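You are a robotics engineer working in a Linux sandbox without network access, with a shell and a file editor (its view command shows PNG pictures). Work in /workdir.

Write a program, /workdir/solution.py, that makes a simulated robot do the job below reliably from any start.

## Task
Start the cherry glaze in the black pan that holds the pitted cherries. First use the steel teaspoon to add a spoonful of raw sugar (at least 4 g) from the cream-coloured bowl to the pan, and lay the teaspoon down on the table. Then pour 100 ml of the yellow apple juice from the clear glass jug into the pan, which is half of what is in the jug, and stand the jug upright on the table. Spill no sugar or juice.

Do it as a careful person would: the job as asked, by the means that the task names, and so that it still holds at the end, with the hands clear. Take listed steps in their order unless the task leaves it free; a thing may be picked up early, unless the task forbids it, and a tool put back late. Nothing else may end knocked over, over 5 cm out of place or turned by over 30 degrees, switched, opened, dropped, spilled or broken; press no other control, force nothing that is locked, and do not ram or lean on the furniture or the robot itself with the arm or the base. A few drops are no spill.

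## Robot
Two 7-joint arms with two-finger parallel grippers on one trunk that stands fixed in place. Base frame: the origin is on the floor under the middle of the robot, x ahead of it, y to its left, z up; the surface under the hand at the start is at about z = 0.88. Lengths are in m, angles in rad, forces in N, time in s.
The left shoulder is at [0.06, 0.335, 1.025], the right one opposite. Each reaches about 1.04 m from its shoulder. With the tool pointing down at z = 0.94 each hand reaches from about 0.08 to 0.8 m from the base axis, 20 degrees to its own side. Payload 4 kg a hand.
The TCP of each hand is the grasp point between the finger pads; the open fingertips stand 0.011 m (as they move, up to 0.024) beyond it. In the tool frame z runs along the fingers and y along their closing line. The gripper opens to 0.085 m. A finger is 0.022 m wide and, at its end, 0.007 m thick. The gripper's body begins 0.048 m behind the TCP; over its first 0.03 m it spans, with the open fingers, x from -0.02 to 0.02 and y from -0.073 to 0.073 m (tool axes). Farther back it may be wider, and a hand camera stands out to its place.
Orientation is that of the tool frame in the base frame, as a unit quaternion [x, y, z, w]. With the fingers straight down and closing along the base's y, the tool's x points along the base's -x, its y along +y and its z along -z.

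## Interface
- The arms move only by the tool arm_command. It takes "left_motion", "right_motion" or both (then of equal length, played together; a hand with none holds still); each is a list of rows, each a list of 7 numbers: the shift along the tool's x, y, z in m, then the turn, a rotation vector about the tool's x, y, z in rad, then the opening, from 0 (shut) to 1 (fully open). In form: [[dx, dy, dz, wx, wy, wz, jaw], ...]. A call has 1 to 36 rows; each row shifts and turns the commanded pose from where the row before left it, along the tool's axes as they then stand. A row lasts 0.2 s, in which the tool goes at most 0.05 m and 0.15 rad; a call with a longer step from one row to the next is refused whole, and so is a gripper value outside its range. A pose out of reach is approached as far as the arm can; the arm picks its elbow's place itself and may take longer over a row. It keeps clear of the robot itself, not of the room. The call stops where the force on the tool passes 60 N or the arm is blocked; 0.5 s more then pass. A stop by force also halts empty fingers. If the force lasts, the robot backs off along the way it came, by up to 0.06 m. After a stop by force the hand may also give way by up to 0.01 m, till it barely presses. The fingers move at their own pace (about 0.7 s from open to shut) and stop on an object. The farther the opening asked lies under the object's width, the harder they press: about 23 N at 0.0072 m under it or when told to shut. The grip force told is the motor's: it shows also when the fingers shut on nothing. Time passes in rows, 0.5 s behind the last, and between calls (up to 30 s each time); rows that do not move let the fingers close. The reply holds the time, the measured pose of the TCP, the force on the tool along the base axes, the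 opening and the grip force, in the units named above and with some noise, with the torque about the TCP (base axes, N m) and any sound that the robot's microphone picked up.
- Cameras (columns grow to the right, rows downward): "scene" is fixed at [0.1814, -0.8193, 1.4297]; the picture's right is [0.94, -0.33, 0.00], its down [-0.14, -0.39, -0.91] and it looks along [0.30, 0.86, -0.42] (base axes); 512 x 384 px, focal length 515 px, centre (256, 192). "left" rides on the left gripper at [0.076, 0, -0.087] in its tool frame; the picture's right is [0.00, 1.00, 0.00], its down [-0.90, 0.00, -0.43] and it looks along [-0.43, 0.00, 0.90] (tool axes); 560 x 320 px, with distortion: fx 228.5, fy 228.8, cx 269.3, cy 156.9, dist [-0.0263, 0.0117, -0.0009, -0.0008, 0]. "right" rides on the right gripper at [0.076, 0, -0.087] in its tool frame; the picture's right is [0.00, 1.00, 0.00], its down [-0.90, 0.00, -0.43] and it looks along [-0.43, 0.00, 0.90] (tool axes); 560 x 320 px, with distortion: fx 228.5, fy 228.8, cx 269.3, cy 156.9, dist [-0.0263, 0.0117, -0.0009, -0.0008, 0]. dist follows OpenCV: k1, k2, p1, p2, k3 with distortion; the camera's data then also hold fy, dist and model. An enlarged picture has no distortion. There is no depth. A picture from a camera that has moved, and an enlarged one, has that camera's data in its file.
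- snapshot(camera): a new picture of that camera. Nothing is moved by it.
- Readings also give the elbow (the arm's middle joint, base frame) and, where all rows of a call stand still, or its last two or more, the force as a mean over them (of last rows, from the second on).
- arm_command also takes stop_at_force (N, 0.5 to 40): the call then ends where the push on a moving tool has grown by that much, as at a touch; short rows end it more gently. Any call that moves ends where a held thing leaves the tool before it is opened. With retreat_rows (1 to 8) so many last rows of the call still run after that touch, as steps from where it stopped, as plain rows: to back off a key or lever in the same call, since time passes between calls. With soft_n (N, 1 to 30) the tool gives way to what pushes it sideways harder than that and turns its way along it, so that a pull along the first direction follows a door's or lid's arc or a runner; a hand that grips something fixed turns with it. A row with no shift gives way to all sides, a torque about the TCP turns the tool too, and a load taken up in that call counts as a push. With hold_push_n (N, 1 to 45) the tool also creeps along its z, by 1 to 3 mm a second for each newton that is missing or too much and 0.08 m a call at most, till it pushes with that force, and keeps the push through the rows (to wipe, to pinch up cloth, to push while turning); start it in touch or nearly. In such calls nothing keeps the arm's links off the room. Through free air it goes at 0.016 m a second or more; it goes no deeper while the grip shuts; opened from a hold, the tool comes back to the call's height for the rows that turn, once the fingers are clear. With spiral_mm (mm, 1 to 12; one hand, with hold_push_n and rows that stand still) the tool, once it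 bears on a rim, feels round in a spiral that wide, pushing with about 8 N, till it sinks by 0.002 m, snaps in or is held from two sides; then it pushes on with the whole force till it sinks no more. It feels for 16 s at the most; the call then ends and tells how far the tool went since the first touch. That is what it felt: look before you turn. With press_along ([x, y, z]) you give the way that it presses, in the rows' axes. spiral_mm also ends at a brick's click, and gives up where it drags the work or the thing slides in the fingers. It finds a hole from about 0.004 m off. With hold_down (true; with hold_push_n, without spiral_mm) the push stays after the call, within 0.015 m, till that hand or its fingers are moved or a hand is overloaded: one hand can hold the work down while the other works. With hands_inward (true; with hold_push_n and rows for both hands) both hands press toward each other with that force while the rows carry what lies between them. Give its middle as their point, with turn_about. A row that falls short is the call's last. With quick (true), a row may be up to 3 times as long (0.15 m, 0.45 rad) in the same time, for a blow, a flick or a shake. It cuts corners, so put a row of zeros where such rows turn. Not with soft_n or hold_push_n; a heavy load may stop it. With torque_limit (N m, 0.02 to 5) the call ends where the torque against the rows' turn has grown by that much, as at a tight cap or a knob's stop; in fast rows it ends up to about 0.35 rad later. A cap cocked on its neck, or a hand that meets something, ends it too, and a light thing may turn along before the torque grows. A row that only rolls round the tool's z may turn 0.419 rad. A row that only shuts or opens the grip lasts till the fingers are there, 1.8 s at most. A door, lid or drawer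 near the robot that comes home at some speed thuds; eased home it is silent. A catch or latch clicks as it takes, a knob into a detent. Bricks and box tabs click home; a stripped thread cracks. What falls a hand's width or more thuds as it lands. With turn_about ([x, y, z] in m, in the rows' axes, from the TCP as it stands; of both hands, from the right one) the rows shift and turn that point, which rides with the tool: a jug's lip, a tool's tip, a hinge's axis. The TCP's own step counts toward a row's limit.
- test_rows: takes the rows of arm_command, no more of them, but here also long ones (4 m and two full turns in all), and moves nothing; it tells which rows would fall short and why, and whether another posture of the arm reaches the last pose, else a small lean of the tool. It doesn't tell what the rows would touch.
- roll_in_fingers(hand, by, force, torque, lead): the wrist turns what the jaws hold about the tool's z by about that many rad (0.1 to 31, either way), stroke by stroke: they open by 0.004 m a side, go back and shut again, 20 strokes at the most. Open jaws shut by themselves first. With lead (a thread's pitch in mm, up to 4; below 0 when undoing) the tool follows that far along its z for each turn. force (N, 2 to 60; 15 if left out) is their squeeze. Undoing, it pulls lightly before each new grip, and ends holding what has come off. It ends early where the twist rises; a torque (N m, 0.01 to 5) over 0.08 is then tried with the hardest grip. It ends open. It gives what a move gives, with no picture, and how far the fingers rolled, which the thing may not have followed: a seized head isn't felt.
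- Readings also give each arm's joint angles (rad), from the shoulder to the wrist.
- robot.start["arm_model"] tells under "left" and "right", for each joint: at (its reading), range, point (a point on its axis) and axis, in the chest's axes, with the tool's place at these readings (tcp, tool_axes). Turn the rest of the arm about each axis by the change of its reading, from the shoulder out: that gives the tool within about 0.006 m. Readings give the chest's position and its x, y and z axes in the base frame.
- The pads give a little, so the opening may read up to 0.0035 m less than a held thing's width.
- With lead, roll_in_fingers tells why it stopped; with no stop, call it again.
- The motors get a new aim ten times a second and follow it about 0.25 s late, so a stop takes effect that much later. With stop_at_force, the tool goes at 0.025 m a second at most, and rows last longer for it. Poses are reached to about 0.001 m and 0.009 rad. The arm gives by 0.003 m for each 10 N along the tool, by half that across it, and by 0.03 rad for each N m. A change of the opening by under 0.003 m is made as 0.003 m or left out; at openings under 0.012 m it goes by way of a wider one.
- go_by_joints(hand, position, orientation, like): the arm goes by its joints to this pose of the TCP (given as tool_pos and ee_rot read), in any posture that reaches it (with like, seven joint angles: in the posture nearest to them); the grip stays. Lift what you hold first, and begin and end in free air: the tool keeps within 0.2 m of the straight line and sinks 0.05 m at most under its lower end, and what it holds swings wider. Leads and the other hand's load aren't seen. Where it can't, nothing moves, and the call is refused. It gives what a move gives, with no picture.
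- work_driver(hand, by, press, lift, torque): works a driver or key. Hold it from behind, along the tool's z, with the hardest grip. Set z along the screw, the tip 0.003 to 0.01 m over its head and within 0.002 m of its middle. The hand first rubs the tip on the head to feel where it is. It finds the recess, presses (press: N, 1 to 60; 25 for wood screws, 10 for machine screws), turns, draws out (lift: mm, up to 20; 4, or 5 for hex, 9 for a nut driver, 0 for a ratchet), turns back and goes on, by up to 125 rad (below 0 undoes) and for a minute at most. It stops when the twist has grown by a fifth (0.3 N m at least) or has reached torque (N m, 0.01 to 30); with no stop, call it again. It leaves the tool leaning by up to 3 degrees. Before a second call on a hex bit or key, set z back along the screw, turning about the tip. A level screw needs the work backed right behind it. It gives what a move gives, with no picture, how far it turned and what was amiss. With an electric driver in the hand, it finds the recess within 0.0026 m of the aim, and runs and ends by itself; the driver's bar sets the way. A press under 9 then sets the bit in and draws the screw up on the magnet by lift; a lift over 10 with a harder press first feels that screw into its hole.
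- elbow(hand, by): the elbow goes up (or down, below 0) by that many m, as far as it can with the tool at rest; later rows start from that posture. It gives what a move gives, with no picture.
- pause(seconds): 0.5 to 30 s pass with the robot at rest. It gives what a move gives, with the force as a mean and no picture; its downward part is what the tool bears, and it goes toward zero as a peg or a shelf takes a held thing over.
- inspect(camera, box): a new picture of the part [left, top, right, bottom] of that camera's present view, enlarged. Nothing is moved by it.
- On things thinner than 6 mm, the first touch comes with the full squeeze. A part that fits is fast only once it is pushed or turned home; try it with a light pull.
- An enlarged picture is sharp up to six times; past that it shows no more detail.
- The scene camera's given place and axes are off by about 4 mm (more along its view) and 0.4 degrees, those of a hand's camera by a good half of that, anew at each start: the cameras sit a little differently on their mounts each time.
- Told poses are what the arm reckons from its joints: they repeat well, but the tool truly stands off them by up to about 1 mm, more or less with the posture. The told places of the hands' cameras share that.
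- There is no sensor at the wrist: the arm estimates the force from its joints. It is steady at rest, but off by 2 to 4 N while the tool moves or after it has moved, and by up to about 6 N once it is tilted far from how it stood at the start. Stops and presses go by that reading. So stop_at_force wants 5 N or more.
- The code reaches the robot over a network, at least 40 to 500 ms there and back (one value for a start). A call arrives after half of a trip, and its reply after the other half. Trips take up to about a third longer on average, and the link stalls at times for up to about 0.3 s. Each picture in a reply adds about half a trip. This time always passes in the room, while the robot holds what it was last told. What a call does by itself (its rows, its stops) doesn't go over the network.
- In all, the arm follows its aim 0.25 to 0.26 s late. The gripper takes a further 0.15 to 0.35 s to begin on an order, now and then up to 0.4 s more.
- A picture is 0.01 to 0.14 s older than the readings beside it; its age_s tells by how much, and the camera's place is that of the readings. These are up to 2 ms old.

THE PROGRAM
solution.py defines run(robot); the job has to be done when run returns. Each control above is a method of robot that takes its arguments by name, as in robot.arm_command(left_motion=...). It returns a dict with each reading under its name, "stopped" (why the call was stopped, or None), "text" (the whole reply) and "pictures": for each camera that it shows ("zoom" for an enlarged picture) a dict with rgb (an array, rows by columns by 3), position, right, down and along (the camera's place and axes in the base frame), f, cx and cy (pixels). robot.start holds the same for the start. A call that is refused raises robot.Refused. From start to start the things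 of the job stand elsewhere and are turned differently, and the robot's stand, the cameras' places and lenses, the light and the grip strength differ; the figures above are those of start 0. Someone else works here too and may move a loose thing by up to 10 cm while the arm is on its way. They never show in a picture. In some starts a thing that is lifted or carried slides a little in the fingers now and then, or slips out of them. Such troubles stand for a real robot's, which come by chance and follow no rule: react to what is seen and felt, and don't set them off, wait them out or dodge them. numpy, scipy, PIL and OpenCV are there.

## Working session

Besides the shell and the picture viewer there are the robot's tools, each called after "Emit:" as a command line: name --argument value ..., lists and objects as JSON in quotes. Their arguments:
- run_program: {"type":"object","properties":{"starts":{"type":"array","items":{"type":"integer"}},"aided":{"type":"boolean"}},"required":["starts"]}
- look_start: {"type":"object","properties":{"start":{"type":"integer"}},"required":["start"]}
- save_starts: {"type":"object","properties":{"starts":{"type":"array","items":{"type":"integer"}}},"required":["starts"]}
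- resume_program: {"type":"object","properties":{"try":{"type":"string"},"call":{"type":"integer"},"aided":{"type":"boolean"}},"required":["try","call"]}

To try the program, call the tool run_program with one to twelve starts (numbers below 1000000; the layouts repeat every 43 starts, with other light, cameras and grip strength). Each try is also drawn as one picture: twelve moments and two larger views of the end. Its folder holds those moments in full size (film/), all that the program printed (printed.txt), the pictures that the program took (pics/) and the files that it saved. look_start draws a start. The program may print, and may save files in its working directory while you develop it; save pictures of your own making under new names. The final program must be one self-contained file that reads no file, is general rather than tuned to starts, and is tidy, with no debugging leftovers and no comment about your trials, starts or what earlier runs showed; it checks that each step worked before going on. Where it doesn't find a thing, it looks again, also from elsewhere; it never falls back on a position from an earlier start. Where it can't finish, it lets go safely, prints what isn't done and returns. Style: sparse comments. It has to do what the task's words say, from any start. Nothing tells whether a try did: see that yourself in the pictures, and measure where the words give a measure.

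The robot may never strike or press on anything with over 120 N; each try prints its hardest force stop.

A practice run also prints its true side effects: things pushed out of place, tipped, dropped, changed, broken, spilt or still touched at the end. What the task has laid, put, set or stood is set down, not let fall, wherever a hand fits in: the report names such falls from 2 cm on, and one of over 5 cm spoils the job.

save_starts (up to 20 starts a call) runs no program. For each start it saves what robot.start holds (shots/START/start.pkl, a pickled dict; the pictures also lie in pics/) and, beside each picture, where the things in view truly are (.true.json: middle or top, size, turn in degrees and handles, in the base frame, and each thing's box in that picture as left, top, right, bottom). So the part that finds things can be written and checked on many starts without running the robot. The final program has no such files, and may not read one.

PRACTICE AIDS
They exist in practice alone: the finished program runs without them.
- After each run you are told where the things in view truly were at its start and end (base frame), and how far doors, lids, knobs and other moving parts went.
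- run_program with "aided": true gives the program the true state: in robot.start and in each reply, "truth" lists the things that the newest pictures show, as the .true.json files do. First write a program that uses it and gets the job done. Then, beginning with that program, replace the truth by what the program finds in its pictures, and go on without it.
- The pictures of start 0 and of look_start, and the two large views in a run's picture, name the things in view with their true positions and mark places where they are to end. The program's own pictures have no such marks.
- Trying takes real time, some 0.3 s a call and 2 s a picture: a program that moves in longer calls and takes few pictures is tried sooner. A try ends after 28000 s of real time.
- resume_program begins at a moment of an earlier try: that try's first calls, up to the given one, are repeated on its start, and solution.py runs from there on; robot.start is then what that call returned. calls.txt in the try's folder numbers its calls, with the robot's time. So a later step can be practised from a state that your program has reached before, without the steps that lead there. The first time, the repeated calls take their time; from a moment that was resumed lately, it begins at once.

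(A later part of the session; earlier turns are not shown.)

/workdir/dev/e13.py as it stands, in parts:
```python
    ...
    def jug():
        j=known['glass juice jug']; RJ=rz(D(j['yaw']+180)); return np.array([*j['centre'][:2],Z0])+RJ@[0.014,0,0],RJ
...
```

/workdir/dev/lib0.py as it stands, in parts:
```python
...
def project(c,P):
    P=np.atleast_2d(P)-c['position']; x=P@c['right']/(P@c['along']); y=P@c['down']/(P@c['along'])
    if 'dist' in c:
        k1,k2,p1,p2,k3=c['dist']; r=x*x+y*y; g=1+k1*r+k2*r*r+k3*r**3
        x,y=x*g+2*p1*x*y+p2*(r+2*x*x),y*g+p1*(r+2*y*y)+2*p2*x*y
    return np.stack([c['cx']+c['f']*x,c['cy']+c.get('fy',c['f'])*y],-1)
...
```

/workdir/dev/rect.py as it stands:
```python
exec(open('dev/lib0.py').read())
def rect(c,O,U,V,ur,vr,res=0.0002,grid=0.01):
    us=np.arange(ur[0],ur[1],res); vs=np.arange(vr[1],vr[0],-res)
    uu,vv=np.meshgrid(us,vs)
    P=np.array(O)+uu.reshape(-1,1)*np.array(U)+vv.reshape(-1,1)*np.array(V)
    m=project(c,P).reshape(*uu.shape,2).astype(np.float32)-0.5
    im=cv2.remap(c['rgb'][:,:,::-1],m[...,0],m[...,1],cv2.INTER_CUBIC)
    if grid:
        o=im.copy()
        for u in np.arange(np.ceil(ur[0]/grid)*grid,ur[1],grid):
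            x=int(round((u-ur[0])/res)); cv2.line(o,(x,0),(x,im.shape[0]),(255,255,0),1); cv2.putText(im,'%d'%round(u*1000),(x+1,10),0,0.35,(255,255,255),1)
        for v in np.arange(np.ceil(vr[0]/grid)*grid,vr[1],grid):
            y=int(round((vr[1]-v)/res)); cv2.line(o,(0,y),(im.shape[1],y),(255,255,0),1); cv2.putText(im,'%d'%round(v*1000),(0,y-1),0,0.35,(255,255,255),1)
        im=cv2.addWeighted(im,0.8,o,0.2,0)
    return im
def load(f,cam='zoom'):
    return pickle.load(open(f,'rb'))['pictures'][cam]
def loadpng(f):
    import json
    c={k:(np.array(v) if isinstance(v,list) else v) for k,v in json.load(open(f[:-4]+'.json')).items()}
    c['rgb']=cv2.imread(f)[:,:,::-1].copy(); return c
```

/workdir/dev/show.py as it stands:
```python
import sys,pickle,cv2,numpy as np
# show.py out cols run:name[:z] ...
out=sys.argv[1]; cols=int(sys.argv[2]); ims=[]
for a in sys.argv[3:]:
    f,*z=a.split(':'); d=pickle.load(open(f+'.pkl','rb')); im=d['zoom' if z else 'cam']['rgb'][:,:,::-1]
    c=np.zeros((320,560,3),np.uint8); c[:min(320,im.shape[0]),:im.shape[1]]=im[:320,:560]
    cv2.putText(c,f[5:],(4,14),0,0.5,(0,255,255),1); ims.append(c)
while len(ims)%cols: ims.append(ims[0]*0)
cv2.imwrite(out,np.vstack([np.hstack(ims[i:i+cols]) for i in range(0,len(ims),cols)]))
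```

Emit:
run_program --starts '[5,9,13,22,27,28,36,41]' --aided true

```text
start 5: the program ran to its end; ended at 110 s after 81 calls; force stops 0; side effects: none; picture: runs/023_start5/film.png
truly, at the start (base frame, m): teaspoon middle [0.382, 0.305, 0.887], turned 101.0 degrees; cream sugar bowl middle [0.61, 0.25, 0.905], turned -90.0 degrees; black pan middle [0.53, -0.045, 0.933], turned -90.0 degrees; glass juice jug middle [0.63, -0.213, 0.948], turned -90.0 degrees; pitted cherry middle [0.505, 0.114, 0.895], turned 32.0 degrees; pitted cherry middle [0.487, 0.093, 0.895], turned -30.0 degrees; pitted cherry middle [0.531, 0.121, 0.895], turned -51.0 degrees; pitted cherry middle [0.477, 0.071, 0.895], turned -2.0 degrees; pitted cherry middle [0.519, 0.098, 0.895], turned -103.0 degrees; pitted cherry middle [0.505, 0.072, 0.895], turned -78.0 degrees; pitted cherry middle [0.544, 0.096, 0.895], turned 180.0 degrees; pitted cherry middle [0.563, 0.113, 0.895], turned -143.0 degrees; pitted cherry middle [0.536, 0.069, 0.896], turned -159.0 degrees; pitted cherry middle [0.583, 0.098, 0.895], turned 102.0 degrees; pitted cherry middle [0.568, 0.074, 0.895], turned 127.0 degrees; pitted cherry middle [0.577, 0.053, 0.895], turned 81.0 degrees
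truly, at the end (base frame, m): teaspoon middle [0.382, 0.305, 0.887], turned 101.0 degrees; cream sugar bowl middle [0.61, 0.25, 0.905], turned -90.0 degrees; black pan middle [0.53, -0.045, 0.933], turned -90.0 degrees; glass juice jug middle [0.627, -0.211, 0.948], turned -92.0 degrees; lime middle [0.8, -0.295, 0.924], turned -87.0 degrees; lime middle [0.833, -0.242, 0.925], turned -92.0 degrees; lime middle [0.814, -0.371, 0.925], turned -90.0 degrees; green apple middle [0.861, -0.315, 0.935], turned -90.0 degrees; green apple middle [0.909, -0.248, 0.936], turned -90.0 degrees; lime middle [0.914, -0.337, 0.961], turned -75.0 degrees; green apple middle [0.896, -0.392, 0.934], turned -90.0 degrees; lime middle [0.935, -0.305, 0.924], turned -91.0 degrees; lime middle [0.927, -0.178, 0.926], turned -93.0 degrees; pale blue board middle [0.922, -0.38, 0.889], turned -150.0 degrees; pitted cherry middle [0.593, 0.072, 0.895], turned 50.0 degrees; green apple middle [0.97, -0.37, 0.933], turned -89.0 degrees
(77, (-0.0515, 0.084))
| . . low:-4,-18,4 t30:-4,-18,3 t48:-5,-18,4 t58:-4,-18,4 w:-5,-19,5 b30:-5,-18,4 b0:3,-19,2 | . . . . . . . . . | . . . t30:-1,-3,2 t48:-1,-4,2 t58:0,-3,2 w:-1,-4,2 b30:1,-12,6 b0:1,-12,5

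start 9: the program ran to its end; ended at 145 s after 81 calls; force stops 0; side effects: none; picture: runs/023_start9/film.png
truly, at the start (base frame, m): teaspoon middle [0.455, 0.29, 0.887], turned -31.0 degrees; cream sugar bowl middle [0.61, 0.25, 0.905], turned -90.0 degrees; black pan middle [0.53, -0.045, 0.933], turned -90.0 degrees; wooden table top [0.65, 0.1, 0.88], turned -90.0 degrees; glass juice jug middle [0.63, -0.213, 0.948], turned -90.0 degrees; pitted cherry middle [0.477, 0.071, 0.895], turned -2.0 degrees; pitted cherry middle [0.505, 0.072, 0.895], turned -78.0 degrees; pitted cherry middle [0.487, 0.093, 0.895], turned -30.0 degrees; pitted cherry middle [0.505, 0.114, 0.895], turned 32.0 degrees; pitted cherry middle [0.536, 0.069, 0.896], turned -159.0 degrees; pitted cherry middle [0.519, 0.098, 0.895], turned -103.0 degrees; pitted cherry middle [0.531, 0.121, 0.895], turned -51.0 degrees; pitted cherry middle [0.577, 0.053, 0.895], turned 81.0 degrees; pitted cherry middle [0.544, 0.096, 0.895], turned 180.0 degrees; pitted cherry middle [0.568, 0.074, 0.895], turned 127.0 degrees; pitted cherry middle [0.563, 0.113, 0.895], turned -143.0 degrees
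truly, at the end (base frame, m): teaspoon middle [0.455, 0.29, 0.887], turned -31.0 degrees; cream sugar bowl middle [0.61, 0.25, 0.905], turned -90.0 degrees; black pan middle [0.53, -0.045, 0.933], turned -90.0 degrees; wooden table top [0.65, 0.1, 0.88], turned -90.0 degrees; glass juice jug middle [0.62, -0.216, 0.948], turned -99.0 degrees; lime middle [0.8, -0.295, 0.924], turned -87.0 degrees; lime middle [0.833, -0.242, 0.925], turned -92.0 degrees; lime middle [0.814, -0.371, 0.925], turned -90.0 degrees; green apple middle [0.861, -0.315, 0.935], turned -90.0 degrees; green apple middle [0.909, -0.248, 0.936], turned -90.0 degrees; lime middle [0.914, -0.337, 0.961], turned -75.0 degrees; green apple middle [0.896, -0.392, 0.934], turned -90.0 degrees; lime middle [0.927, -0.178, 0.926], turned -93.0 degrees; lime middle [0.935, -0.305, 0.924], turned -91.0 degrees; pitted cherry middle [0.6, 0.046, 0.895], turned 153.0 degrees; pitted cherry middle [0.577, 0.053, 0.895], turned 81.0 degrees
(83, (-0.0517, 0.084))
| . . . . . . . . . | . . . t30:-1,-5,3 t48:-1,-4,3 t58:-1,-5,3 w:2,-5,0 b30:3,-4,1 b0:3,-5,1 | . . low:-2,-5,3 t30:-1,-6,3 t48:-1,-6,4 t58:-1,-6,3 w:-2,-6,4 b30:-2,-6,4 b0:-2,-6,4

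start 13: the program ran to its end; ended at 21 s after 15 calls; force stops 0; side effects: juice jug is still touched; picture: runs/023_start13/film.png
truly, at the start (base frame, m): teaspoon middle [0.392, 0.266, 0.887], turned 52.0 degrees; cream sugar bowl middle [0.61, 0.2, 0.905], turned -90.0 degrees; black pan middle [0.53, -0.095, 0.933], turned -90.0 degrees; wooden table top [0.65, 0.05, 0.88], turned -90.0 degrees; glass juice jug middle [0.63, -0.263, 0.948], turned -90.0 degrees; pitted cherry middle [0.487, 0.043, 0.895], turned -30.0 degrees; pitted cherry middle [0.505, 0.064, 0.895], turned 32.0 degrees; pitted cherry middle [0.477, 0.021, 0.895], turned -2.0 degrees; pitted cherry middle [0.531, 0.071, 0.895], turned -51.0 degrees; pitted cherry middle [0.519, 0.048, 0.895], turned -103.0 degrees; pitted cherry middle [0.505, 0.022, 0.895], turned -78.0 degrees; pitted cherry middle [0.544, 0.046, 0.895], turned 180.0 degrees; pitted cherry middle [0.563, 0.063, 0.895], turned -143.0 degrees; pitted cherry middle [0.536, 0.019, 0.896], turned -159.0 degrees; pitted cherry middle [0.568, 0.024, 0.895], turned 127.0 degrees; pitted cherry middle [0.583, 0.048, 0.895], turned 102.0 degrees
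truly, at the end (base frame, m): teaspoon middle [0.392, 0.266, 0.887], turned 52.0 degrees; cream sugar bowl middle [0.61, 0.2, 0.905], turned -90.0 degrees; black pan middle [0.53, -0.095, 0.933], turned -90.0 degrees; wooden table top [0.65, 0.05, 0.88], turned -90.0 degrees; glass juice jug middle [0.618, -0.135, 1.001], turned -55.0 degrees; pitted cherry middle [0.6, -0.004, 0.895], turned 153.0 degrees; pitted cherry middle [0.577, 0.003, 0.895], turned 81.0 degrees; pitted cherry middle [0.593, 0.022, 0.895], turned 50.0 degrees; pitted cherry middle [0.568, 0.024, 0.895], turned 127.0 degrees; pitted cherry middle [0.536, 0.019, 0.896], turned -159.0 degrees; pitted cherry middle [0.583, 0.048, 0.895], turned 102.0 degrees; pitted cherry middle [0.505, 0.022, 0.895], turned -78.0 degrees; pitted cherry middle [0.544, 0.046, 0.895], turned 180.0 degrees; pitted cherry middle [0.563, 0.063, 0.895], turned -143.0 degrees; pitted cherry middle [0.519, 0.048, 0.895], turned -103.0 degrees; pitted cherry middle [0.477, 0.021, 0.895], turned -2.0 degrees
(77, (-0.0515, 0.084))
| . . low:-4,-15,5 t30:-4,-20,7 DROP

start 22: the program ran to its end; ended at 89 s after 69 calls; force stops 0; side effects: none; picture: runs/023_start22/film.png
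truly, at the start (base frame, m): teaspoon middle [0.395, 0.34, 0.887], turned 140.0 degrees; cream sugar bowl middle [0.56, 0.2, 0.905], turned -90.0 degrees; black pan middle [0.48, -0.095, 0.933], turned -90.0 degrees; wooden table top [0.6, 0.05, 0.88], turned -90.0 degrees; glass juice jug middle [0.58, -0.263, 0.948], turned -90.0 degrees; pitted cherry middle [0.427, 0.022, 0.895], turned -2.0 degrees; pitted cherry middle [0.455, 0.022, 0.895], turned -78.0 degrees; pitted cherry middle [0.437, 0.043, 0.895], turned -30.0 degrees; pitted cherry middle [0.486, 0.019, 0.896], turned -159.0 degrees; pitted cherry middle [0.469, 0.048, 0.895], turned -103.0 degrees; pitted cherry middle [0.455, 0.064, 0.895], turned 32.0 degrees; pitted cherry middle [0.494, 0.046, 0.895], turned 180.0 degrees; pitted cherry middle [0.527, 0.003, 0.895], turned 81.0 degrees; pitted cherry middle [0.518, 0.024, 0.895], turned 127.0 degrees; pitted cherry middle [0.481, 0.071, 0.895], turned -51.0 degrees; pitted cherry middle [0.55, -0.003, 0.895], turned 153.0 degrees
truly, at the end (base frame, m): teaspoon middle [0.395, 0.34, 0.887], turned 140.0 degrees; cream sugar bowl middle [0.56, 0.2, 0.905], turned -90.0 degrees; black pan middle [0.48, -0.095, 0.933], turned -90.0 degrees; wooden table top [0.6, 0.05, 0.88], turned -90.0 degrees; glass juice jug middle [0.56, -0.182, 0.948], turned -88.0 degrees; lime middle [0.75, -0.344, 0.924], turned -87.0 degrees; lime middle [0.784, -0.292, 0.925], turned -92.0 degrees; pitted cherry middle [0.527, 0.003, 0.895], turned 81.0 degrees; pitted cherry middle [0.543, 0.022, 0.895], turned 50.0 degrees; lime middle [0.764, -0.421, 0.925], turned -90.0 degrees; pitted cherry middle [0.518, 0.024, 0.895], turned 127.0 degrees; pitted cherry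 middle [0.486, 0.019, 0.896], turned -159.0 degrees; green apple middle [0.811, -0.365, 0.935], turned -90.0 degrees; pitted cherry middle [0.455, 0.022, 0.895], turned -78.0 degrees; pitted cherry middle [0.533, 0.048, 0.895], turned 102.0 degrees; green apple middle [0.859, -0.298, 0.936], turned -90.0 degrees
(83, (-0.0517, 0.084))
| . . . . . . . b30:3,-4,1 b0:1,-7,1 | . . low:-6,-16,10 | . . . . . . . . .

start 27: the program ran to its end; ended at 114 s after 81 calls; force stops 0; side effects: none; picture: runs/023_start27/film.png
truly, at the start (base frame, m): teaspoon middle [0.437, 0.29, 0.887], turned 105.0 degrees; cream sugar bowl middle [0.604, 0.149, 0.905], turned 5.0 degrees; black pan middle [0.58, -0.145, 0.933], turned -90.0 degrees; wooden table top [0.7, 0.0, 0.88], turned -90.0 degrees; glass juice jug middle [0.68, -0.313, 0.948], turned -90.0 degrees; pitted cherry middle [0.527, -0.029, 0.895], turned -2.0 degrees; pitted cherry middle [0.555, -0.028, 0.895], turned -78.0 degrees; pitted cherry middle [0.537, -0.007, 0.895], turned -30.0 degrees; pitted cherry middle [0.586, -0.031, 0.896], turned -159.0 degrees; pitted cherry middle [0.555, 0.014, 0.895], turned 32.0 degrees; pitted cherry middle [0.569, -0.002, 0.895], turned -103.0 degrees; pitted cherry middle [0.581, 0.021, 0.895], turned -51.0 degrees; pitted cherry middle [0.627, -0.047, 0.895], turned 81.0 degrees; pitted cherry middle [0.594, -0.004, 0.895], turned 180.0 degrees; pitted cherry middle [0.618, -0.026, 0.895], turned 127.0 degrees; pitted cherry middle [0.65, -0.054, 0.895], turned 153.0 degrees
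truly, at the end (base frame, m): teaspoon middle [0.437, 0.29, 0.887], turned 105.0 degrees; cream sugar bowl middle [0.604, 0.149, 0.905], turned 5.0 degrees; black pan middle [0.58, -0.145, 0.933], turned -90.0 degrees; wooden table top [0.7, 0.0, 0.88], turned -90.0 degrees; glass juice jug middle [0.667, -0.315, 0.948], turned -99.0 degrees; lime middle [0.85, -0.395, 0.924], turned -87.0 degrees; lime middle [0.883, -0.342, 0.925], turned -92.0 degrees; lime middle [0.864, -0.471, 0.925], turned -90.0 degrees; green apple middle [0.911, -0.415, 0.935], turned -90.0 degrees; green apple middle [0.959, -0.348, 0.936], turned -90.0 degrees; green apple middle [0.946, -0.492, 0.934], turned -90.0 degrees; lime middle [0.977, -0.278, 0.926], turned -93.0 degrees; pitted cherry middle [0.65, -0.054, 0.895], turned 153.0 degrees; pitted cherry middle [0.627, -0.047, 0.895], turned 81.0 degrees; pale blue board middle [0.972, -0.48, 0.889], turned -150.0 degrees; beef short rib middle [0.656, -0.717, 0.907], turned 10.0 degrees
(77, (-0.0515, 0.084))
| . . . . t48:4,-5,-1 t58:4,-5,-1 w:8,-5,-1 b30:8,-5,-1 b0:6,-9,2 | . . . t30:-1,-6,5 t48:-1,-6,4 t58:-1,-6,4 w:-1,-6,5 b30:-2,-5,5 b0:-2,-6,4 | . . . . . . . . .

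start 28: the program ran to its end; ended at 142 s after 81 calls; force stops 0; side effects: none; picture: runs/023_start28/film.png
truly, at the start (base frame, m): teaspoon middle [0.512, 0.358, 0.887], turned 64.0 degrees; cream sugar bowl middle [0.66, 0.2, 0.905], turned -90.0 degrees; black pan middle [0.58, -0.095, 0.933], turned -90.0 degrees; wooden table top [0.7, 0.05, 0.88], turned -90.0 degrees; glass juice jug middle [0.68, -0.263, 0.948], turned -90.0 degrees; pitted cherry middle [0.555, 0.064, 0.895], turned 32.0 degrees; pitted cherry middle [0.537, 0.043, 0.895], turned -30.0 degrees; pitted cherry middle [0.581, 0.071, 0.895], turned -51.0 degrees; pitted cherry middle [0.527, 0.022, 0.895], turned -2.0 degrees; pitted cherry middle [0.569, 0.048, 0.895], turned -103.0 degrees; pitted cherry middle [0.555, 0.022, 0.895], turned -78.0 degrees; pitted cherry middle [0.594, 0.046, 0.895], turned 180.0 degrees; pitted cherry middle [0.613, 0.063, 0.895], turned -143.0 degrees; pitted cherry middle [0.586, 0.019, 0.896], turned -159.0 degrees; pitted cherry middle [0.633, 0.048, 0.895], turned 102.0 degrees; pitted cherry middle [0.618, 0.024, 0.895], turned 127.0 degrees
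truly, at the end (base frame, m): teaspoon middle [0.512, 0.358, 0.887], turned 64.0 degrees; cream sugar bowl middle [0.66, 0.2, 0.905], turned -90.0 degrees; black pan middle [0.58, -0.095, 0.933], turned -90.0 degrees; wooden table top [0.7, 0.05, 0.88], turned -90.0 degrees; glass juice jug middle [0.675, -0.254, 0.948], turned -90.0 degrees; lime middle [0.85, -0.344, 0.924], turned -87.0 degrees; lime middle [0.884, -0.292, 0.925], turned -92.0 degrees; lime middle [0.864, -0.421, 0.925], turned -90.0 degrees; green apple middle [0.911, -0.365, 0.935], turned -90.0 degrees; green apple middle [0.959, -0.298, 0.936], turned -90.0 degrees; lime middle [0.964, -0.387, 0.961], turned -75.0 degrees; green apple middle [0.946, -0.442, 0.934], turned -90.0 degrees; lime middle [0.985, -0.355, 0.924], turned -91.0 degrees; lime middle [0.977, -0.228, 0.926], turned -93.0 degrees; pitted cherry middle [0.627, 0.003, 0.895], turned 81.0 degrees; pale blue board middle [0.972, -0.43, 0.889], turned -150.0 degrees
(83, (-0.0517, 0.084))
| . . . . . . . . . | . . . . . . . b30:3,-5,-1 b0:0,-8,2 | . . . . . . w:6,-2,-4 b30:6,0,-4 b0:5,-3,4

start 36: the program ran to its end; ended at 58 s after 41 calls; force stops 0; side effects: juice jug is still touched; picture: runs/023_start36/film.png
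truly, at the start (base frame, m): teaspoon middle [0.408, 0.325, 0.887], turned 17.0 degrees; cream sugar bowl middle [0.56, 0.15, 0.905], turned -90.0 degrees; black pan middle [0.48, -0.145, 0.933], turned -90.0 degrees; wooden table top [0.6, 0.0, 0.88], turned -90.0 degrees; glass juice jug middle [0.58, -0.313, 0.948], turned -90.0 degrees; pitted cherry middle [0.427, -0.029, 0.895], turned -2.0 degrees; pitted cherry middle [0.455, -0.028, 0.895], turned -78.0 degrees; pitted cherry middle [0.486, -0.031, 0.896], turned -159.0 degrees; pitted cherry middle [0.527, -0.047, 0.895], turned 81.0 degrees; pitted cherry middle [0.437, -0.007, 0.895], turned -30.0 degrees; pitted cherry middle [0.455, 0.014, 0.895], turned 32.0 degrees; pitted cherry middle [0.481, 0.021, 0.895], turned -51.0 degrees; pitted cherry middle [0.55, -0.054, 0.895], turned 153.0 degrees; pitted cherry middle [0.518, -0.026, 0.895], turned 127.0 degrees; pitted cherry middle [0.469, -0.002, 0.895], turned -103.0 degrees; pitted cherry middle [0.494, -0.004, 0.895], turned 180.0 degrees
truly, at the end (base frame, m): teaspoon middle [0.408, 0.325, 0.887], turned 17.0 degrees; cream sugar bowl middle [0.56, 0.15, 0.905], turned -90.0 degrees; black pan middle [0.48, -0.145, 0.933], turned -90.0 degrees; wooden table top [0.6, 0.0, 0.88], turned -90.0 degrees; glass juice jug middle [0.57, -0.185, 0.995], turned -55.0 degrees; pitted cherry middle [0.55, -0.054, 0.895], turned 153.0 degrees; pitted cherry middle [0.527, -0.047, 0.895], turned 81.0 degrees; pitted cherry middle [0.543, -0.028, 0.895], turned 50.0 degrees; pitted cherry middle [0.518, -0.026, 0.895], turned 127.0 degrees; pitted cherry middle [0.486, -0.031, 0.896], turned -159.0 degrees; pitted cherry middle [0.533, -0.002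, 0.895], turned 102.0 degrees; pitted cherry middle [0.455, -0.028, 0.895], turned -78.0 degrees; pitted cherry middle [0.494, -0.004, 0.895], turned 180.0 degrees; pitted cherry middle [0.513, 0.013, 0.895], turned -143.0 degrees; pitted cherry middle [0.469, -0.002, 0.895], turned -103.0 degrees; pitted cherry middle [0.427, -0.029, 0.895], turned -2.0 degrees
(77, (-0.0515, 0.084))
| . . . . . . . . . | . . low:-3,-18,3 t30:-4,-25,2 DROP

start 41: the program ran to its end; ended at 114 s after 81 calls; force stops 0; side effects: none; picture: runs/023_start41/film.png
truly, at the start (base frame, m): teaspoon middle [0.405, 0.408, 0.887], turned 148.0 degrees; cream sugar bowl middle [0.56, 0.25, 0.905], turned -90.0 degrees; black pan middle [0.48, -0.045, 0.933], turned -90.0 degrees; wooden table top [0.6, 0.1, 0.88], turned -90.0 degrees; glass juice jug middle [0.58, -0.213, 0.948], turned -90.0 degrees; pitted cherry middle [0.427, 0.071, 0.895], turned -2.0 degrees; pitted cherry middle [0.455, 0.072, 0.895], turned -78.0 degrees; pitted cherry middle [0.437, 0.093, 0.895], turned -30.0 degrees; pitted cherry middle [0.486, 0.069, 0.896], turned -159.0 degrees; pitted cherry middle [0.469, 0.098, 0.895], turned -103.0 degrees; pitted cherry middle [0.527, 0.053, 0.895], turned 81.0 degrees; pitted cherry middle [0.455, 0.114, 0.895], turned 32.0 degrees; pitted cherry middle [0.518, 0.074, 0.895], turned 127.0 degrees; pitted cherry middle [0.494, 0.096, 0.895], turned 180.0 degrees; pitted cherry middle [0.55, 0.046, 0.895], turned 153.0 degrees; pitted cherry middle [0.543, 0.072, 0.895], turned 50.0 degrees
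truly, at the end (base frame, m): teaspoon middle [0.405, 0.408, 0.887], turned 148.0 degrees; cream sugar bowl middle [0.56, 0.25, 0.905], turned -90.0 degrees; black pan middle [0.48, -0.045, 0.933], turned -90.0 degrees; wooden table top [0.6, 0.1, 0.88], turned -90.0 degrees; glass juice jug middle [0.554, -0.226, 0.948], turned -114.0 degrees; lime middle [0.75, -0.295, 0.924], turned -87.0 degrees; lime middle [0.783, -0.242, 0.925], turned -92.0 degrees; lime middle [0.764, -0.371, 0.925], turned -90.0 degrees; green apple middle [0.811, -0.315, 0.935], turned -90.0 degrees; green apple middle [0.859, -0.248, 0.936], turned -90.0 degrees; green apple middle [0.846, -0.392, 0.934], turned -90.0 degrees; red cherry middle [0.655, 0.393, 0.896], turned 160.0 degrees; pitted cherry middle [0.55, 0.046, 0.895], turned 153.0 degrees; red cherry middle [0.661, 0.367, 0.896], turned -149.0 degrees; pitted cherry middle [0.527, 0.053, 0.895], turned 81.0 degrees; red cherry middle [0.673, 0.413, 0.896], turned 110.0 degrees
(83, (-0.0517, 0.084))
| . . . . . . . . b0:-3,-5,5 | . . . . . t58:0,-2,2 . . b0:-4,-6,5 | . . low:-3,-4,4 t30:-2,-5,4 t48:-2,-4,4 t58:-1,-4,3 w:-2,-4,4 b30:-2,-5,4 b0:-3,-4,4
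```

```bash
cd /workdir; cat > /tmp/a.py <<'E'
exec(open('dev/rect.py').read())
ims=[]
for s in (0,41,11,27):
    d=pickle.load(open(f'runs/021_start{s}/l_survey.pkl','rb'))
    ims.append(rect(d['cam'],[0,0,0.88],[0,-1,0],[1,0,0],(-0.62,0.1),(0.25,0.85),res=0.0013,grid=0.1))
row=np.hstack(ims[:3])
ims2=[]
for f in ('runs/021_start0/r_survey','runs/021_start27/r_survey','runs/021_start0/r_park'):
    d=pickle.load(open(f+'.pkl','rb'))
    ims2.append(rect(d['cam'],[0,0,0.88],[0,-1,0],[1,0,0],(-0.1,0.62),(0.25,0.85),res=0.0013,grid=0.1))
cv2.imwrite('v/a.png',np.vstack([row,np.hstack(ims2)]))
P=np.array([pickle.load(open(f'shots/{s}/start.pkl','rb'))['left_tool_pos']+pickle.load(open(f'shots/{s}/start.pkl','rb'))['right_tool_pos'] for s in range(60)]); print(P.min(0),P.max(0))
import json
seen={}
for s in range(60):
    for cam in ('scene','left','right'):
        T=json.load(open(f'shots/{s}/pics/000_{cam}.true.json')); T=T['things'] if isinstance(T,dict) else T
        pan=[t for t in T if t['name']=='black pan']
        if not pan: continue
        pc=np.array(pan[0]['centre'][:2])+[0,0.095]
        for t in T:
            if 'cherry' in t['name'] and 'bowl' not in t['name']: continue
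            seen.setdefault(t['name'],[]).append([*(np.array(t.get('centre',t.get('top',[0,0]))[:2])-pc),*t['size'],t.get('yaw',0)])
for k,v in seen.items():
    v=np.array(v); print(k,len(v),np.median(v,0).round(3),v[:,:2].std(0).round(3))
E
python3 /tmp/a.py
```

```text
[ 0.3034  0.1075  1.1442  0.3285 -0.2093  1.1443] [ 0.4332  0.2684  1.2482  0.4352 -0.0624  1.2237]
teaspoon 180 [-0.094  0.34   0.14   0.029  0.014 11.   ] [0.037 0.053]
cream sugar bowl 180 [  0.08    0.2     0.108   0.108   0.049 -90.   ] [0.02  0.005]
black pan 180 [  0.     -0.095   0.395   0.205   0.106 -90.   ] [0. 0.]
wooden table 174 [  0.12   0.05   1.9    0.54 -90.  ] [0. 0.]
glass juice jug 180 [  0.1    -0.263   0.13    0.084   0.136 -90.   ] [0. 0.]
```

View /workdir/v/a.png

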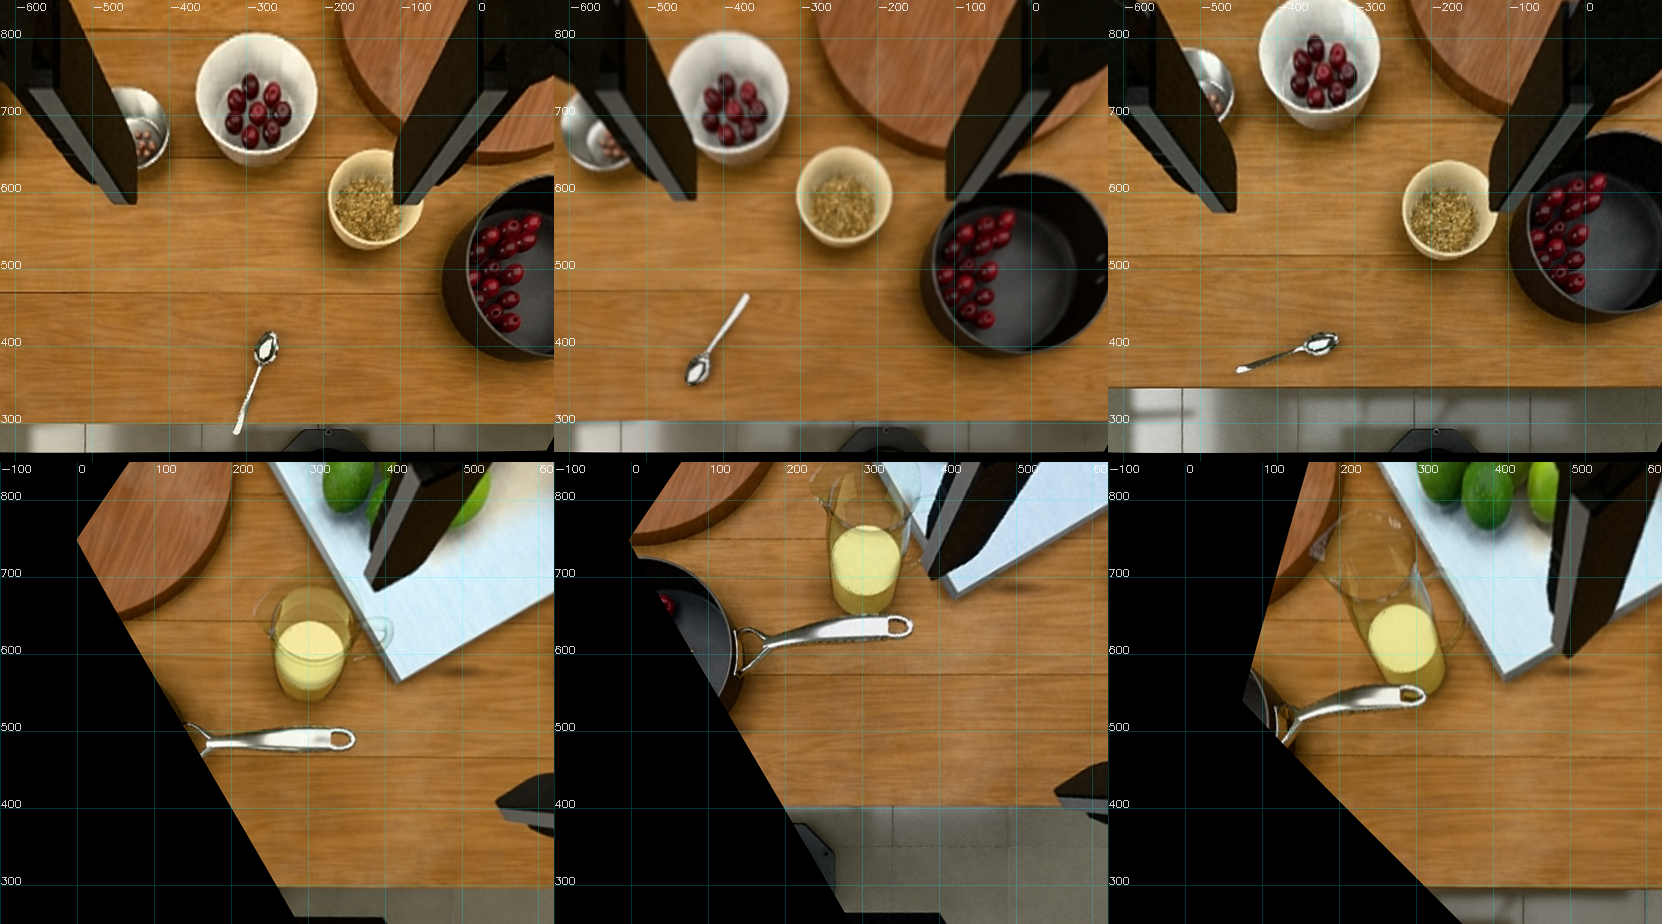

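```bash
cd /workdir; python3 dev/show.py v/a.png 4 runs/021_start0/l_spoon_hi0 runs/021_start0/l_spoon_lo0 runs/021_start22/l_held runs/021_start41/l_held runs/021_start0/l_bowl_hi runs/021_start0/l_full runs/021_start22/l_full runs/021_start41/l_full runs/021_start0/l_pan runs/021_start22/l_empty runs/020_start9/l_held runs/020_start5/l_laid runs/023_start9/r_0jug_lo0 runs/023_start9/r_0jug_lo0:z runs/023_start41/r_2jug_lo0:z runs/023_start41/r_2t58;  python3 -c "
import cv2; a=cv2.imread('v/a.png'); cv2.imwrite('v/a.png',cv2.resize(a,None,fx=0.85,fy=0.85,interpolation=cv2.INTER_AREA))"
```

```text
(no output)
```

View /workdir/v/a.png

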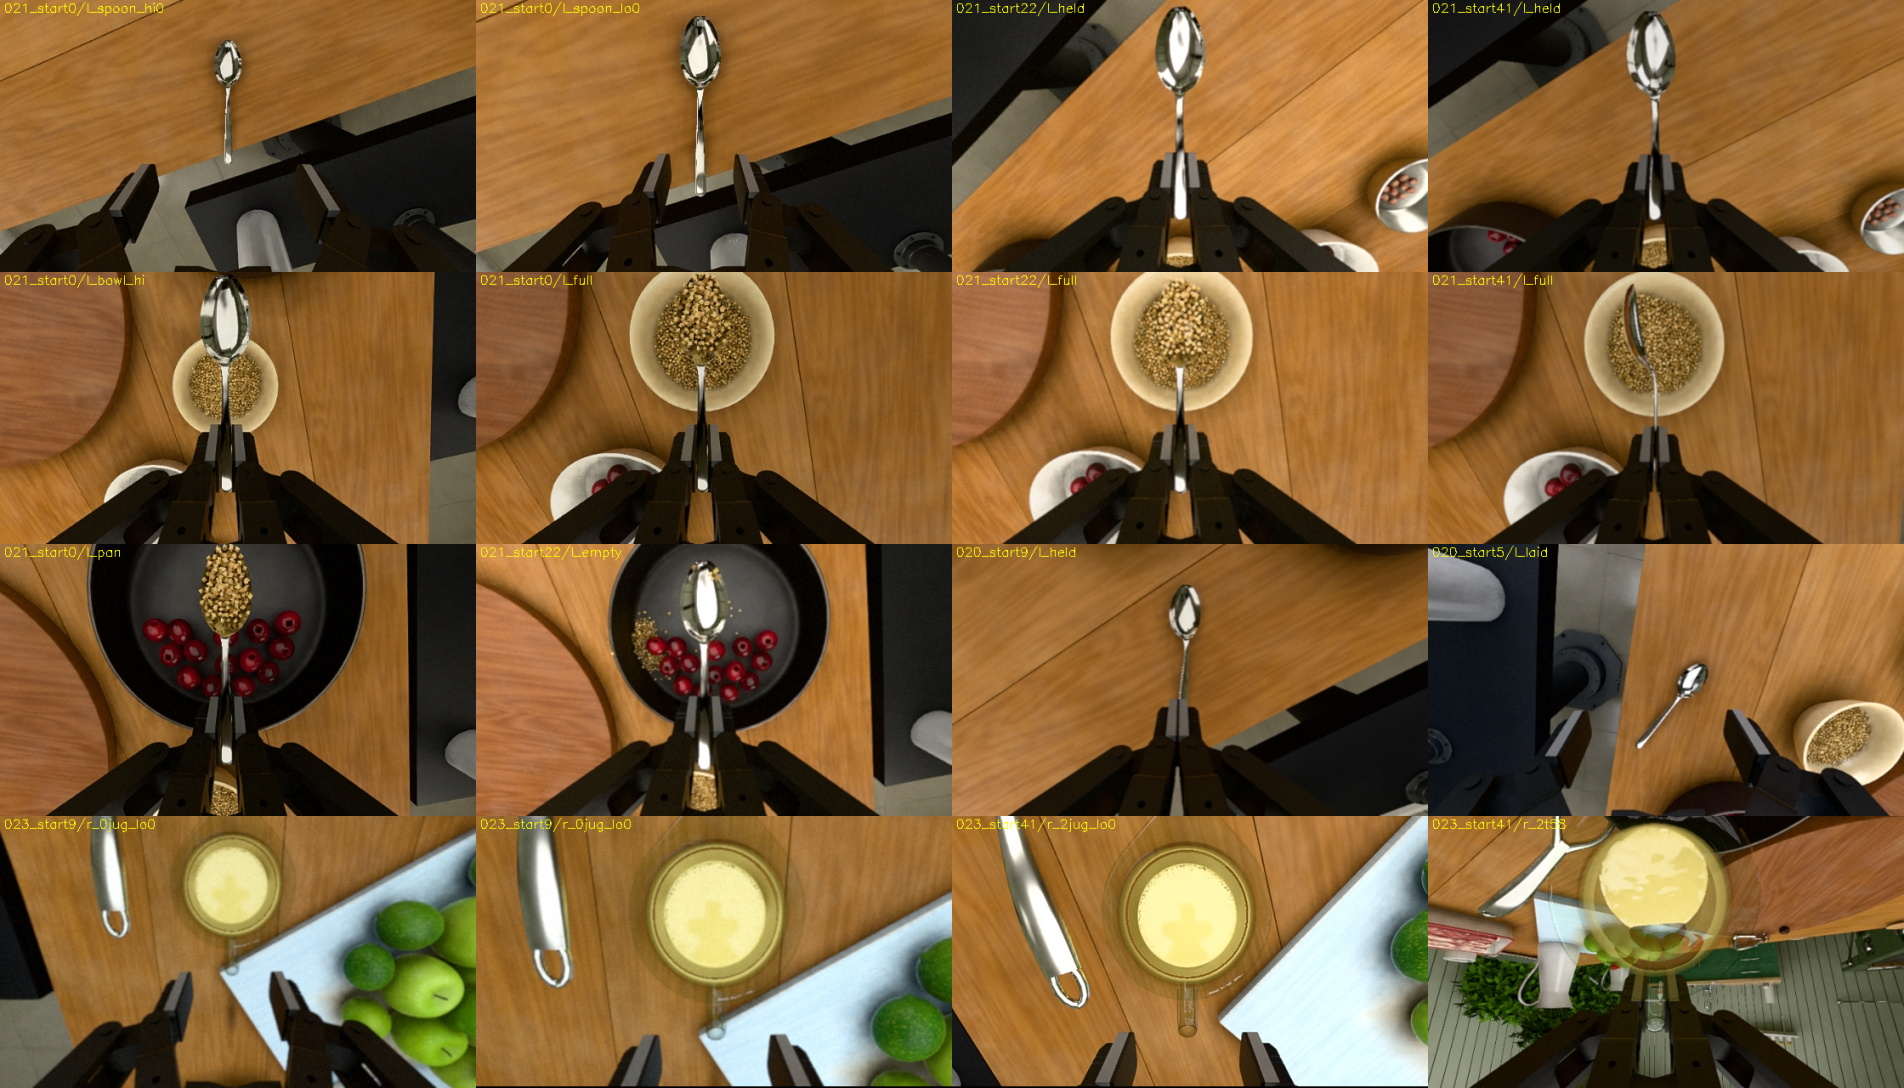

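```bash
cd /workdir; cat > dev/data.py <<'E'
import pickle,json,glob,numpy as np
def truth_of(s,cam='left'):
    T=json.load(open(f'shots/{s}/pics/000_{cam}.true.json')); T=T['things'] if isinstance(T,dict) else T
    return {t['name']:t for t in T}
def places(K):
    o={}
    if 'black pan' in K: t=K['black pan']; a=np.radians(t['yaw']); o['pan']=np.array(t['centre'][:2])-0.095*np.array([np.cos(a),np.sin(a)]); o['pan_yaw']=a
    if 'cream sugar bowl' in K: o['bowl']=np.array(K['cream sugar bowl']['centre'][:2])
    if 'teaspoon' in K: o['spoon']=np.array(K['teaspoon']['centre'][:2]); o['spoon_yaw']=np.radians(K['teaspoon']['yaw'])
    if 'glass juice jug' in K: t=K['glass juice jug']; a=np.radians(t['yaw']+180); o['jug']=np.array(t['centre'][:2])+0.014*np.array([np.cos(a),np.sin(a)]); o['jug_yaw']=a
    return o
def start(s): return pickle.load(open(f'shots/{s}/start.pkl','rb'))
E
cat > /tmp/a.py <<'E'
exec(open('dev/rect.py').read()); exec(open('dev/data.py').read())
def wood(rgb):
    p=rgb.reshape(-1,3).astype(float)+4; L=np.log(p); a=L[:,1]-L[:,0]; b=L[:,2]-L[:,0]
    k=(a<-0.15)&(a>-0.8)&(b<a-0.3)&(p[:,0]>50); return np.median(L[k],0),k.mean()
def samp(c,P):
    u=project(c,P); H,W=c['rgb'].shape[:2]; k=(u[:,0]>1)&(u[:,0]<W-1)&(u[:,1]>1)&(u[:,1]<H*0.55)
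    if k.mean()<0.5: return None
    return np.median(np.log(c['rgb'][u[k,1].astype(int),u[k,0].astype(int)].astype(float)+4),0)
def ring(xy,r,z):
    a=np.linspace(0,6.28,60); return np.c_[xy[0]+r*np.cos(a),xy[1]+r*np.sin(a),0*a+0.88+z]
R={}
for s in range(60):
    st=start(s); o=places(truth_of(s))
    for cam in('left','right'):
        c=st['pictures'][cam]; w,f=wood(c['rgb']); R.setdefault('wood',[]).append([w[1]-w[0],w[2]-w[0],w[1]])
        for n,P in dict(juice=ring(o['jug'],0.02,0.049),rim=ring(o['bowl'],0.05,0.047),sugar=ring(o['bowl'],0.012,0.025),panwall=ring(o['pan'],0.09,0.055),panmid=ring(o['pan']-[0,0.04],0.02,0.004),white=ring(o['pan']+[0.205,0.335],0.058,0.065)).items():
            v=samp(c,P)
            if v is not None: v=v-w; R.setdefault(n,[]).append([v[1]-v[0],v[2]-v[0],v[1]])
for n,v in R.items(): print(n,len(v),*[np.percentile(v,q,axis=0).round(2) for q in (0,5,50,95,100)])
E
python3 /tmp/a.py; python3 -c "
import pickle; d=pickle.load(open('/workdir/runs/023_start9/r_0jug_lo0.pkl','rb')); print({k:v for k,v in d['zoom'].items() if k!='rgb'},d['zoom']['rgb'].shape); print({k:v for k,v in d['cam'].items() if k!='rgb'})"
```

```text
wood 120 [-0.53 -1.3   4.48] [-0.44 -1.19  4.61] [-0.39 -1.07  4.76] [-0.34 -0.91  4.92] [-0.31 -0.89  5.02]
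panwall 16 [-0.84  0.18 -2.6 ] [-0.57  0.25 -2.4 ] [ 0.15  0.72 -1.51] [ 0.42  1.13 -0.81] [ 0.42  1.13 -0.81]
panmid 42 [ 0.34  0.94 -0.6 ] [ 0.35  0.95 -0.57] [ 0.37  1.05 -0.45] [ 0.4   1.11 -0.35] [ 0.4   1.15 -0.33]
{'position': array([ 0.6287, -0.1968,  1.1474]), 'right': array([ 1.    ,  0.0032, -0.0017]), 'down': array([ 0.0036, -0.947 ,  0.3212]), 'along': array([-6.000e-04, -3.212e-01, -9.470e-01]), 'f': 317.9, 'cx': 277.0, 'cy': 220.8, 'age_s': 0.024} (318, 560, 3)
{'position': array([ 0.6287, -0.1969,  1.1475]), 'right': array([ 1.    ,  0.0031, -0.0015]), 'down': array([ 0.0034, -0.947 ,  0.3211]), 'along': array([-5.000e-04, -3.212e-01, -9.470e-01]), 'f': 228.5, 'cx': 269.3, 'cy': 156.9, 'fy': 228.8, 'dist': array([-0.0263,  0.0117, -0.0009, -0.0008,  0.    ]), 'model': 'radial', 'age_s': 0.04}
```

```bash
cd /workdir; cat > dev/p0_head.py <<'E'
"""Cherry glaze: a teaspoon of sugar into the pan, then 100 ml of apple juice from the jug."""
import cv2
import numpy as np
from scipy.optimize import least_squares, minimize
from scipy.spatial.transform import Rotation

TABLE = 0.88
UP = np.array([0.0, 0.0, 1.0])
rad = np.radians

# Shapes of the things (m), each from its own foot on the table.
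PAN_R, PAN_H, PAN_REACH = 0.1025, 0.055, 0.295
BOWL_R, BOWL_H = 0.054, 0.049
SPOON = np.array([  # along (towards the head), half width, height
    [-0.070, 0.0025, 0.003], [-0.066, 0.0045, 0.0025], [-0.055, 0.0045, 0.002], [-0.040, 0.0042, 0.0035],
    [-0.020, 0.0035, 0.007], [0.000, 0.0026, 0.011], [0.016, 0.0021, 0.013], [0.022, 0.0030, 0.012],
    [0.026, 0.0080, 0.011], [0.032, 0.0125, 0.010], [0.042, 0.0145, 0.010], [0.052, 0.0135, 0.010],
    [0.062, 0.0095, 0.010], [0.068, 0.0045, 0.010], [0.070, 0.0010, 0.010]])
JUG_R, JUG_H = 0.042, 0.135
JUICE_R, JUICE_TOP = 0.0385, 0.049


def rx(a):
    return Rotation.from_rotvec([a, 0, 0]).as_matrix()


def ry(a):
    return Rotation.from_rotvec([0, a, 0]).as_matrix()


def rz(a):
    return Rotation.from_rotvec([0, 0, a]).as_matrix()


def heading(a):
    return np.stack([np.cos(a), np.sin(a), np.zeros_like(a)], -1)


def wrap(a):
    return (a + np.pi) % (2 * np.pi) - np.pi


def on_table(xy, height=0.0):
    return np.array([xy[0], xy[1], TABLE + height])


def ramp(x, low, high):
    return np.clip((x - low) / (high - low), 0, 1)


# ---------------------------------------------------------------- pictures

def wood_colour(rgb):
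    """Log colour of the table top, the reference for this camera's cast and brightness."""
    log = np.log(rgb.reshape(-1, 3) + 4.0)
    g, b = log[:, 1] - log[:, 0], log[:, 2] - log[:, 0]
    wood = (g < -0.15) & (g > -0.8) & (b < g - 0.3) & (log[:, 0] > 3.9)
    return np.median(log[wood], 0) if wood.mean() > 0.02 else np.log([170.0, 115.0, 58.0])


class View:
    """A picture with its camera. Colours are logs relative to the wood: green/red, blue/red, lightness."""

    def __init__(self, picture, wood, hand=None):
        self.cam = picture
        self.eye = np.array(picture["position"], float)
        self.axes = np.array([picture["right"], picture["down"], picture["along"]], float)
        log = np.log(cv2.GaussianBlur(picture["rgb"].astype(np.float32), (0, 0), 0.6) + 4) - np.float32(wood)
        self.green, self.blue, self.light = log[..., 1] - log[..., 0], log[..., 2] - log[..., 0], log[..., 1].copy()
        self.clear = np.ones(log.shape[:2], np.float32)
        if hand is not None:
            self.hide_fingers(*hand)

    def hide_fingers(self, p, R, gap):
        tip = 0.012 + 0.013 * np.sqrt(max(0.0, 1 - (gap / 0.085) ** 2))
        cuts = [(0.0125, gap / 2 - 0.001, gap / 2 + 0.011, tip), (0.016, gap / 2 - 0.001, gap / 2 + 0.022, tip - 0.03),
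                (0.021, gap / 2 - 0.002, gap / 2 + 0.044, tip - 0.042), (0.022, 0.0, 0.075, -0.05)]
        for side in (-1, 1):
            for pair in zip(cuts, cuts[1:]):
                corners = [[x, side * y, z] for w, a, b, z in pair for x in (-w, w) for y in (a, b)]
                hull = cv2.convexHull(self.project(p + np.array(corners) @ R.T).clip(-5000, 5000).astype(np.int32))
                cv2.fillConvexPoly(self.clear, hull, 0.0)

    def project(self, points):
        q = (np.asarray(points) - self.eye) @ self.axes.T
        depth = np.maximum(q[..., 2], 1e-3)
        x, y = q[..., 0] / depth, q[..., 1] / depth
        if self.cam.get("dist") is not None:
            k1, k2, p1, p2, k3 = self.cam["dist"]
            r = np.minimum(x * x + y * y, 3.0)
            g = 1 + r * (k1 + r * (k2 + r * k3))
            x, y = x * g + 2 * p1 * x * y + p2 * (r + 2 * x * x), y * g + p1 * (r + 2 * y * y) + 2 * p2 * x * y
        f = self.cam["f"]
        return np.stack([self.cam["cx"] + f * x, self.cam["cy"] + self.cam.get("fy", f) * y], -1)

    def sample(self, image, points):
        """Values of an image at an (n, m, 3) array of points, and where these are in sight."""
        uv = (self.project(points).clip(-1e4, 1e4) - 0.5).astype(np.float32)
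        values = cv2.remap(image.astype(np.float32, copy=False), uv, None, cv2.INTER_LINEAR)
        return values, cv2.remap(self.clear, uv, None, cv2.INTER_LINEAR) > 0.99
E
cat > /tmp/a.py <<'E'
exec(open('dev/p0_head.py').read()); exec(open('dev/data.py').read())
def hand(st,h): return np.array(st[h+'_tool_pos']),Rotation.from_quat(st[h+'_ee_rot']).as_matrix(),st[h+'_opening']
def ring(xy,r,z): return (on_table(xy,z)+r*heading(np.linspace(0,6.28,60)))[None]
R={}
for s in range(60):
    st=start(s); o=places(truth_of(s))
    for cam in('left','right','scene'):
        c=st['pictures'][cam]; v=View(c,wood_colour(c['rgb']),hand(st,cam) if cam!='scene' else None)
        for n,P in dict(juice=ring(o['jug'],0.02,0.049),rim=ring(o['bowl'],0.049,0.045),sugar=ring(o['bowl'],0.012,0.025),panwall=ring(o['pan'],0.09,0.055),white=ring(o['pan']+[0.205,0.335],0.055,0.06)).items():
            k=v.sample(v.green,P)[1]
            if k.mean()>0.6: R.setdefault(n+('_s' if cam=='scene' else ''),[]).append([np.median(v.sample(f,P)[0][k]) for f in (v.green,v.blue,v.light)])
for n,v in sorted(R.items()): print(n,len(v),*[np.percentile(v,q,axis=0).round(2) for q in (0,5,50,95,100)])
ims=[]
for f,h in (('021_start0/l_spoon_hi0','left'),('021_start0/l_spoon_lo0','left'),('021_start0/l_bowl_hi','left'),('023_start9/r_0jug_lo0','right')):
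    d=pickle.load(open('runs/'+f+'.pkl','rb')); v=View(d['cam'],wood_colour(d['cam']['rgb']),hand(d['state'],h)); im=d['cam']['rgb'][:,:,::-1].copy(); im[v.clear<0.5,0]+=90; ims.append(im)
cv2.imwrite('v/a.png',np.vstack([np.hstack(ims[:2]),np.hstack(ims[2:])]))
E
python3 /tmp/a.py
```

```text
juice 38 [0.34 0.47 0.53] [0.34 0.48 0.61] [0.35 0.63 0.72] [0.41 0.73 0.79] [0.44 0.78 0.8 ]
juice_s 60 [0.31 0.34 0.58] [0.33 0.37 0.66] [0.35 0.52 0.73] [0.4  0.66 0.82] [0.44 0.84 0.86]
panwall 99 [-0.16  0.23 -2.76] [-0.04  0.32 -2.61] [ 0.22  0.78 -2.02] [ 0.38  1.08 -1.19] [ 0.41  1.23 -1.03]
panwall_s 60 [-0.18  0.16 -2.93] [-0.11  0.28 -2.69] [ 0.1   0.51 -2.11] [ 0.29  0.96 -1.15] [ 0.41  1.06 -0.68]
rim 69 [0.25 0.55 0.45] [0.25 0.57 0.47] [0.26 0.66 0.53] [0.3  0.73 0.59] [0.4  0.79 0.62]
rim_s 60 [0.13 0.34 0.09] [0.2  0.43 0.27] [0.26 0.64 0.54] [0.32 0.8  0.66] [0.37 0.86 0.72]
sugar 83 [ 0.11 -0.01 -0.04] [0.13 0.12 0.02] [0.14 0.19 0.1 ] [0.16 0.25 0.17] [0.17 0.31 0.19]
sugar_s 60 [ 0.11  0.08 -0.1 ] [0.14 0.19 0.05] [0.18 0.36 0.24] [0.24 0.56 0.44] [0.28 0.68 0.48]
white_s 27 [-0.03 -0.11 -0.2 ] [-0.03  0.03 -0.13] [0.1  0.42 0.18] [0.34 0.93 0.51] [0.34 0.98 0.63]
```

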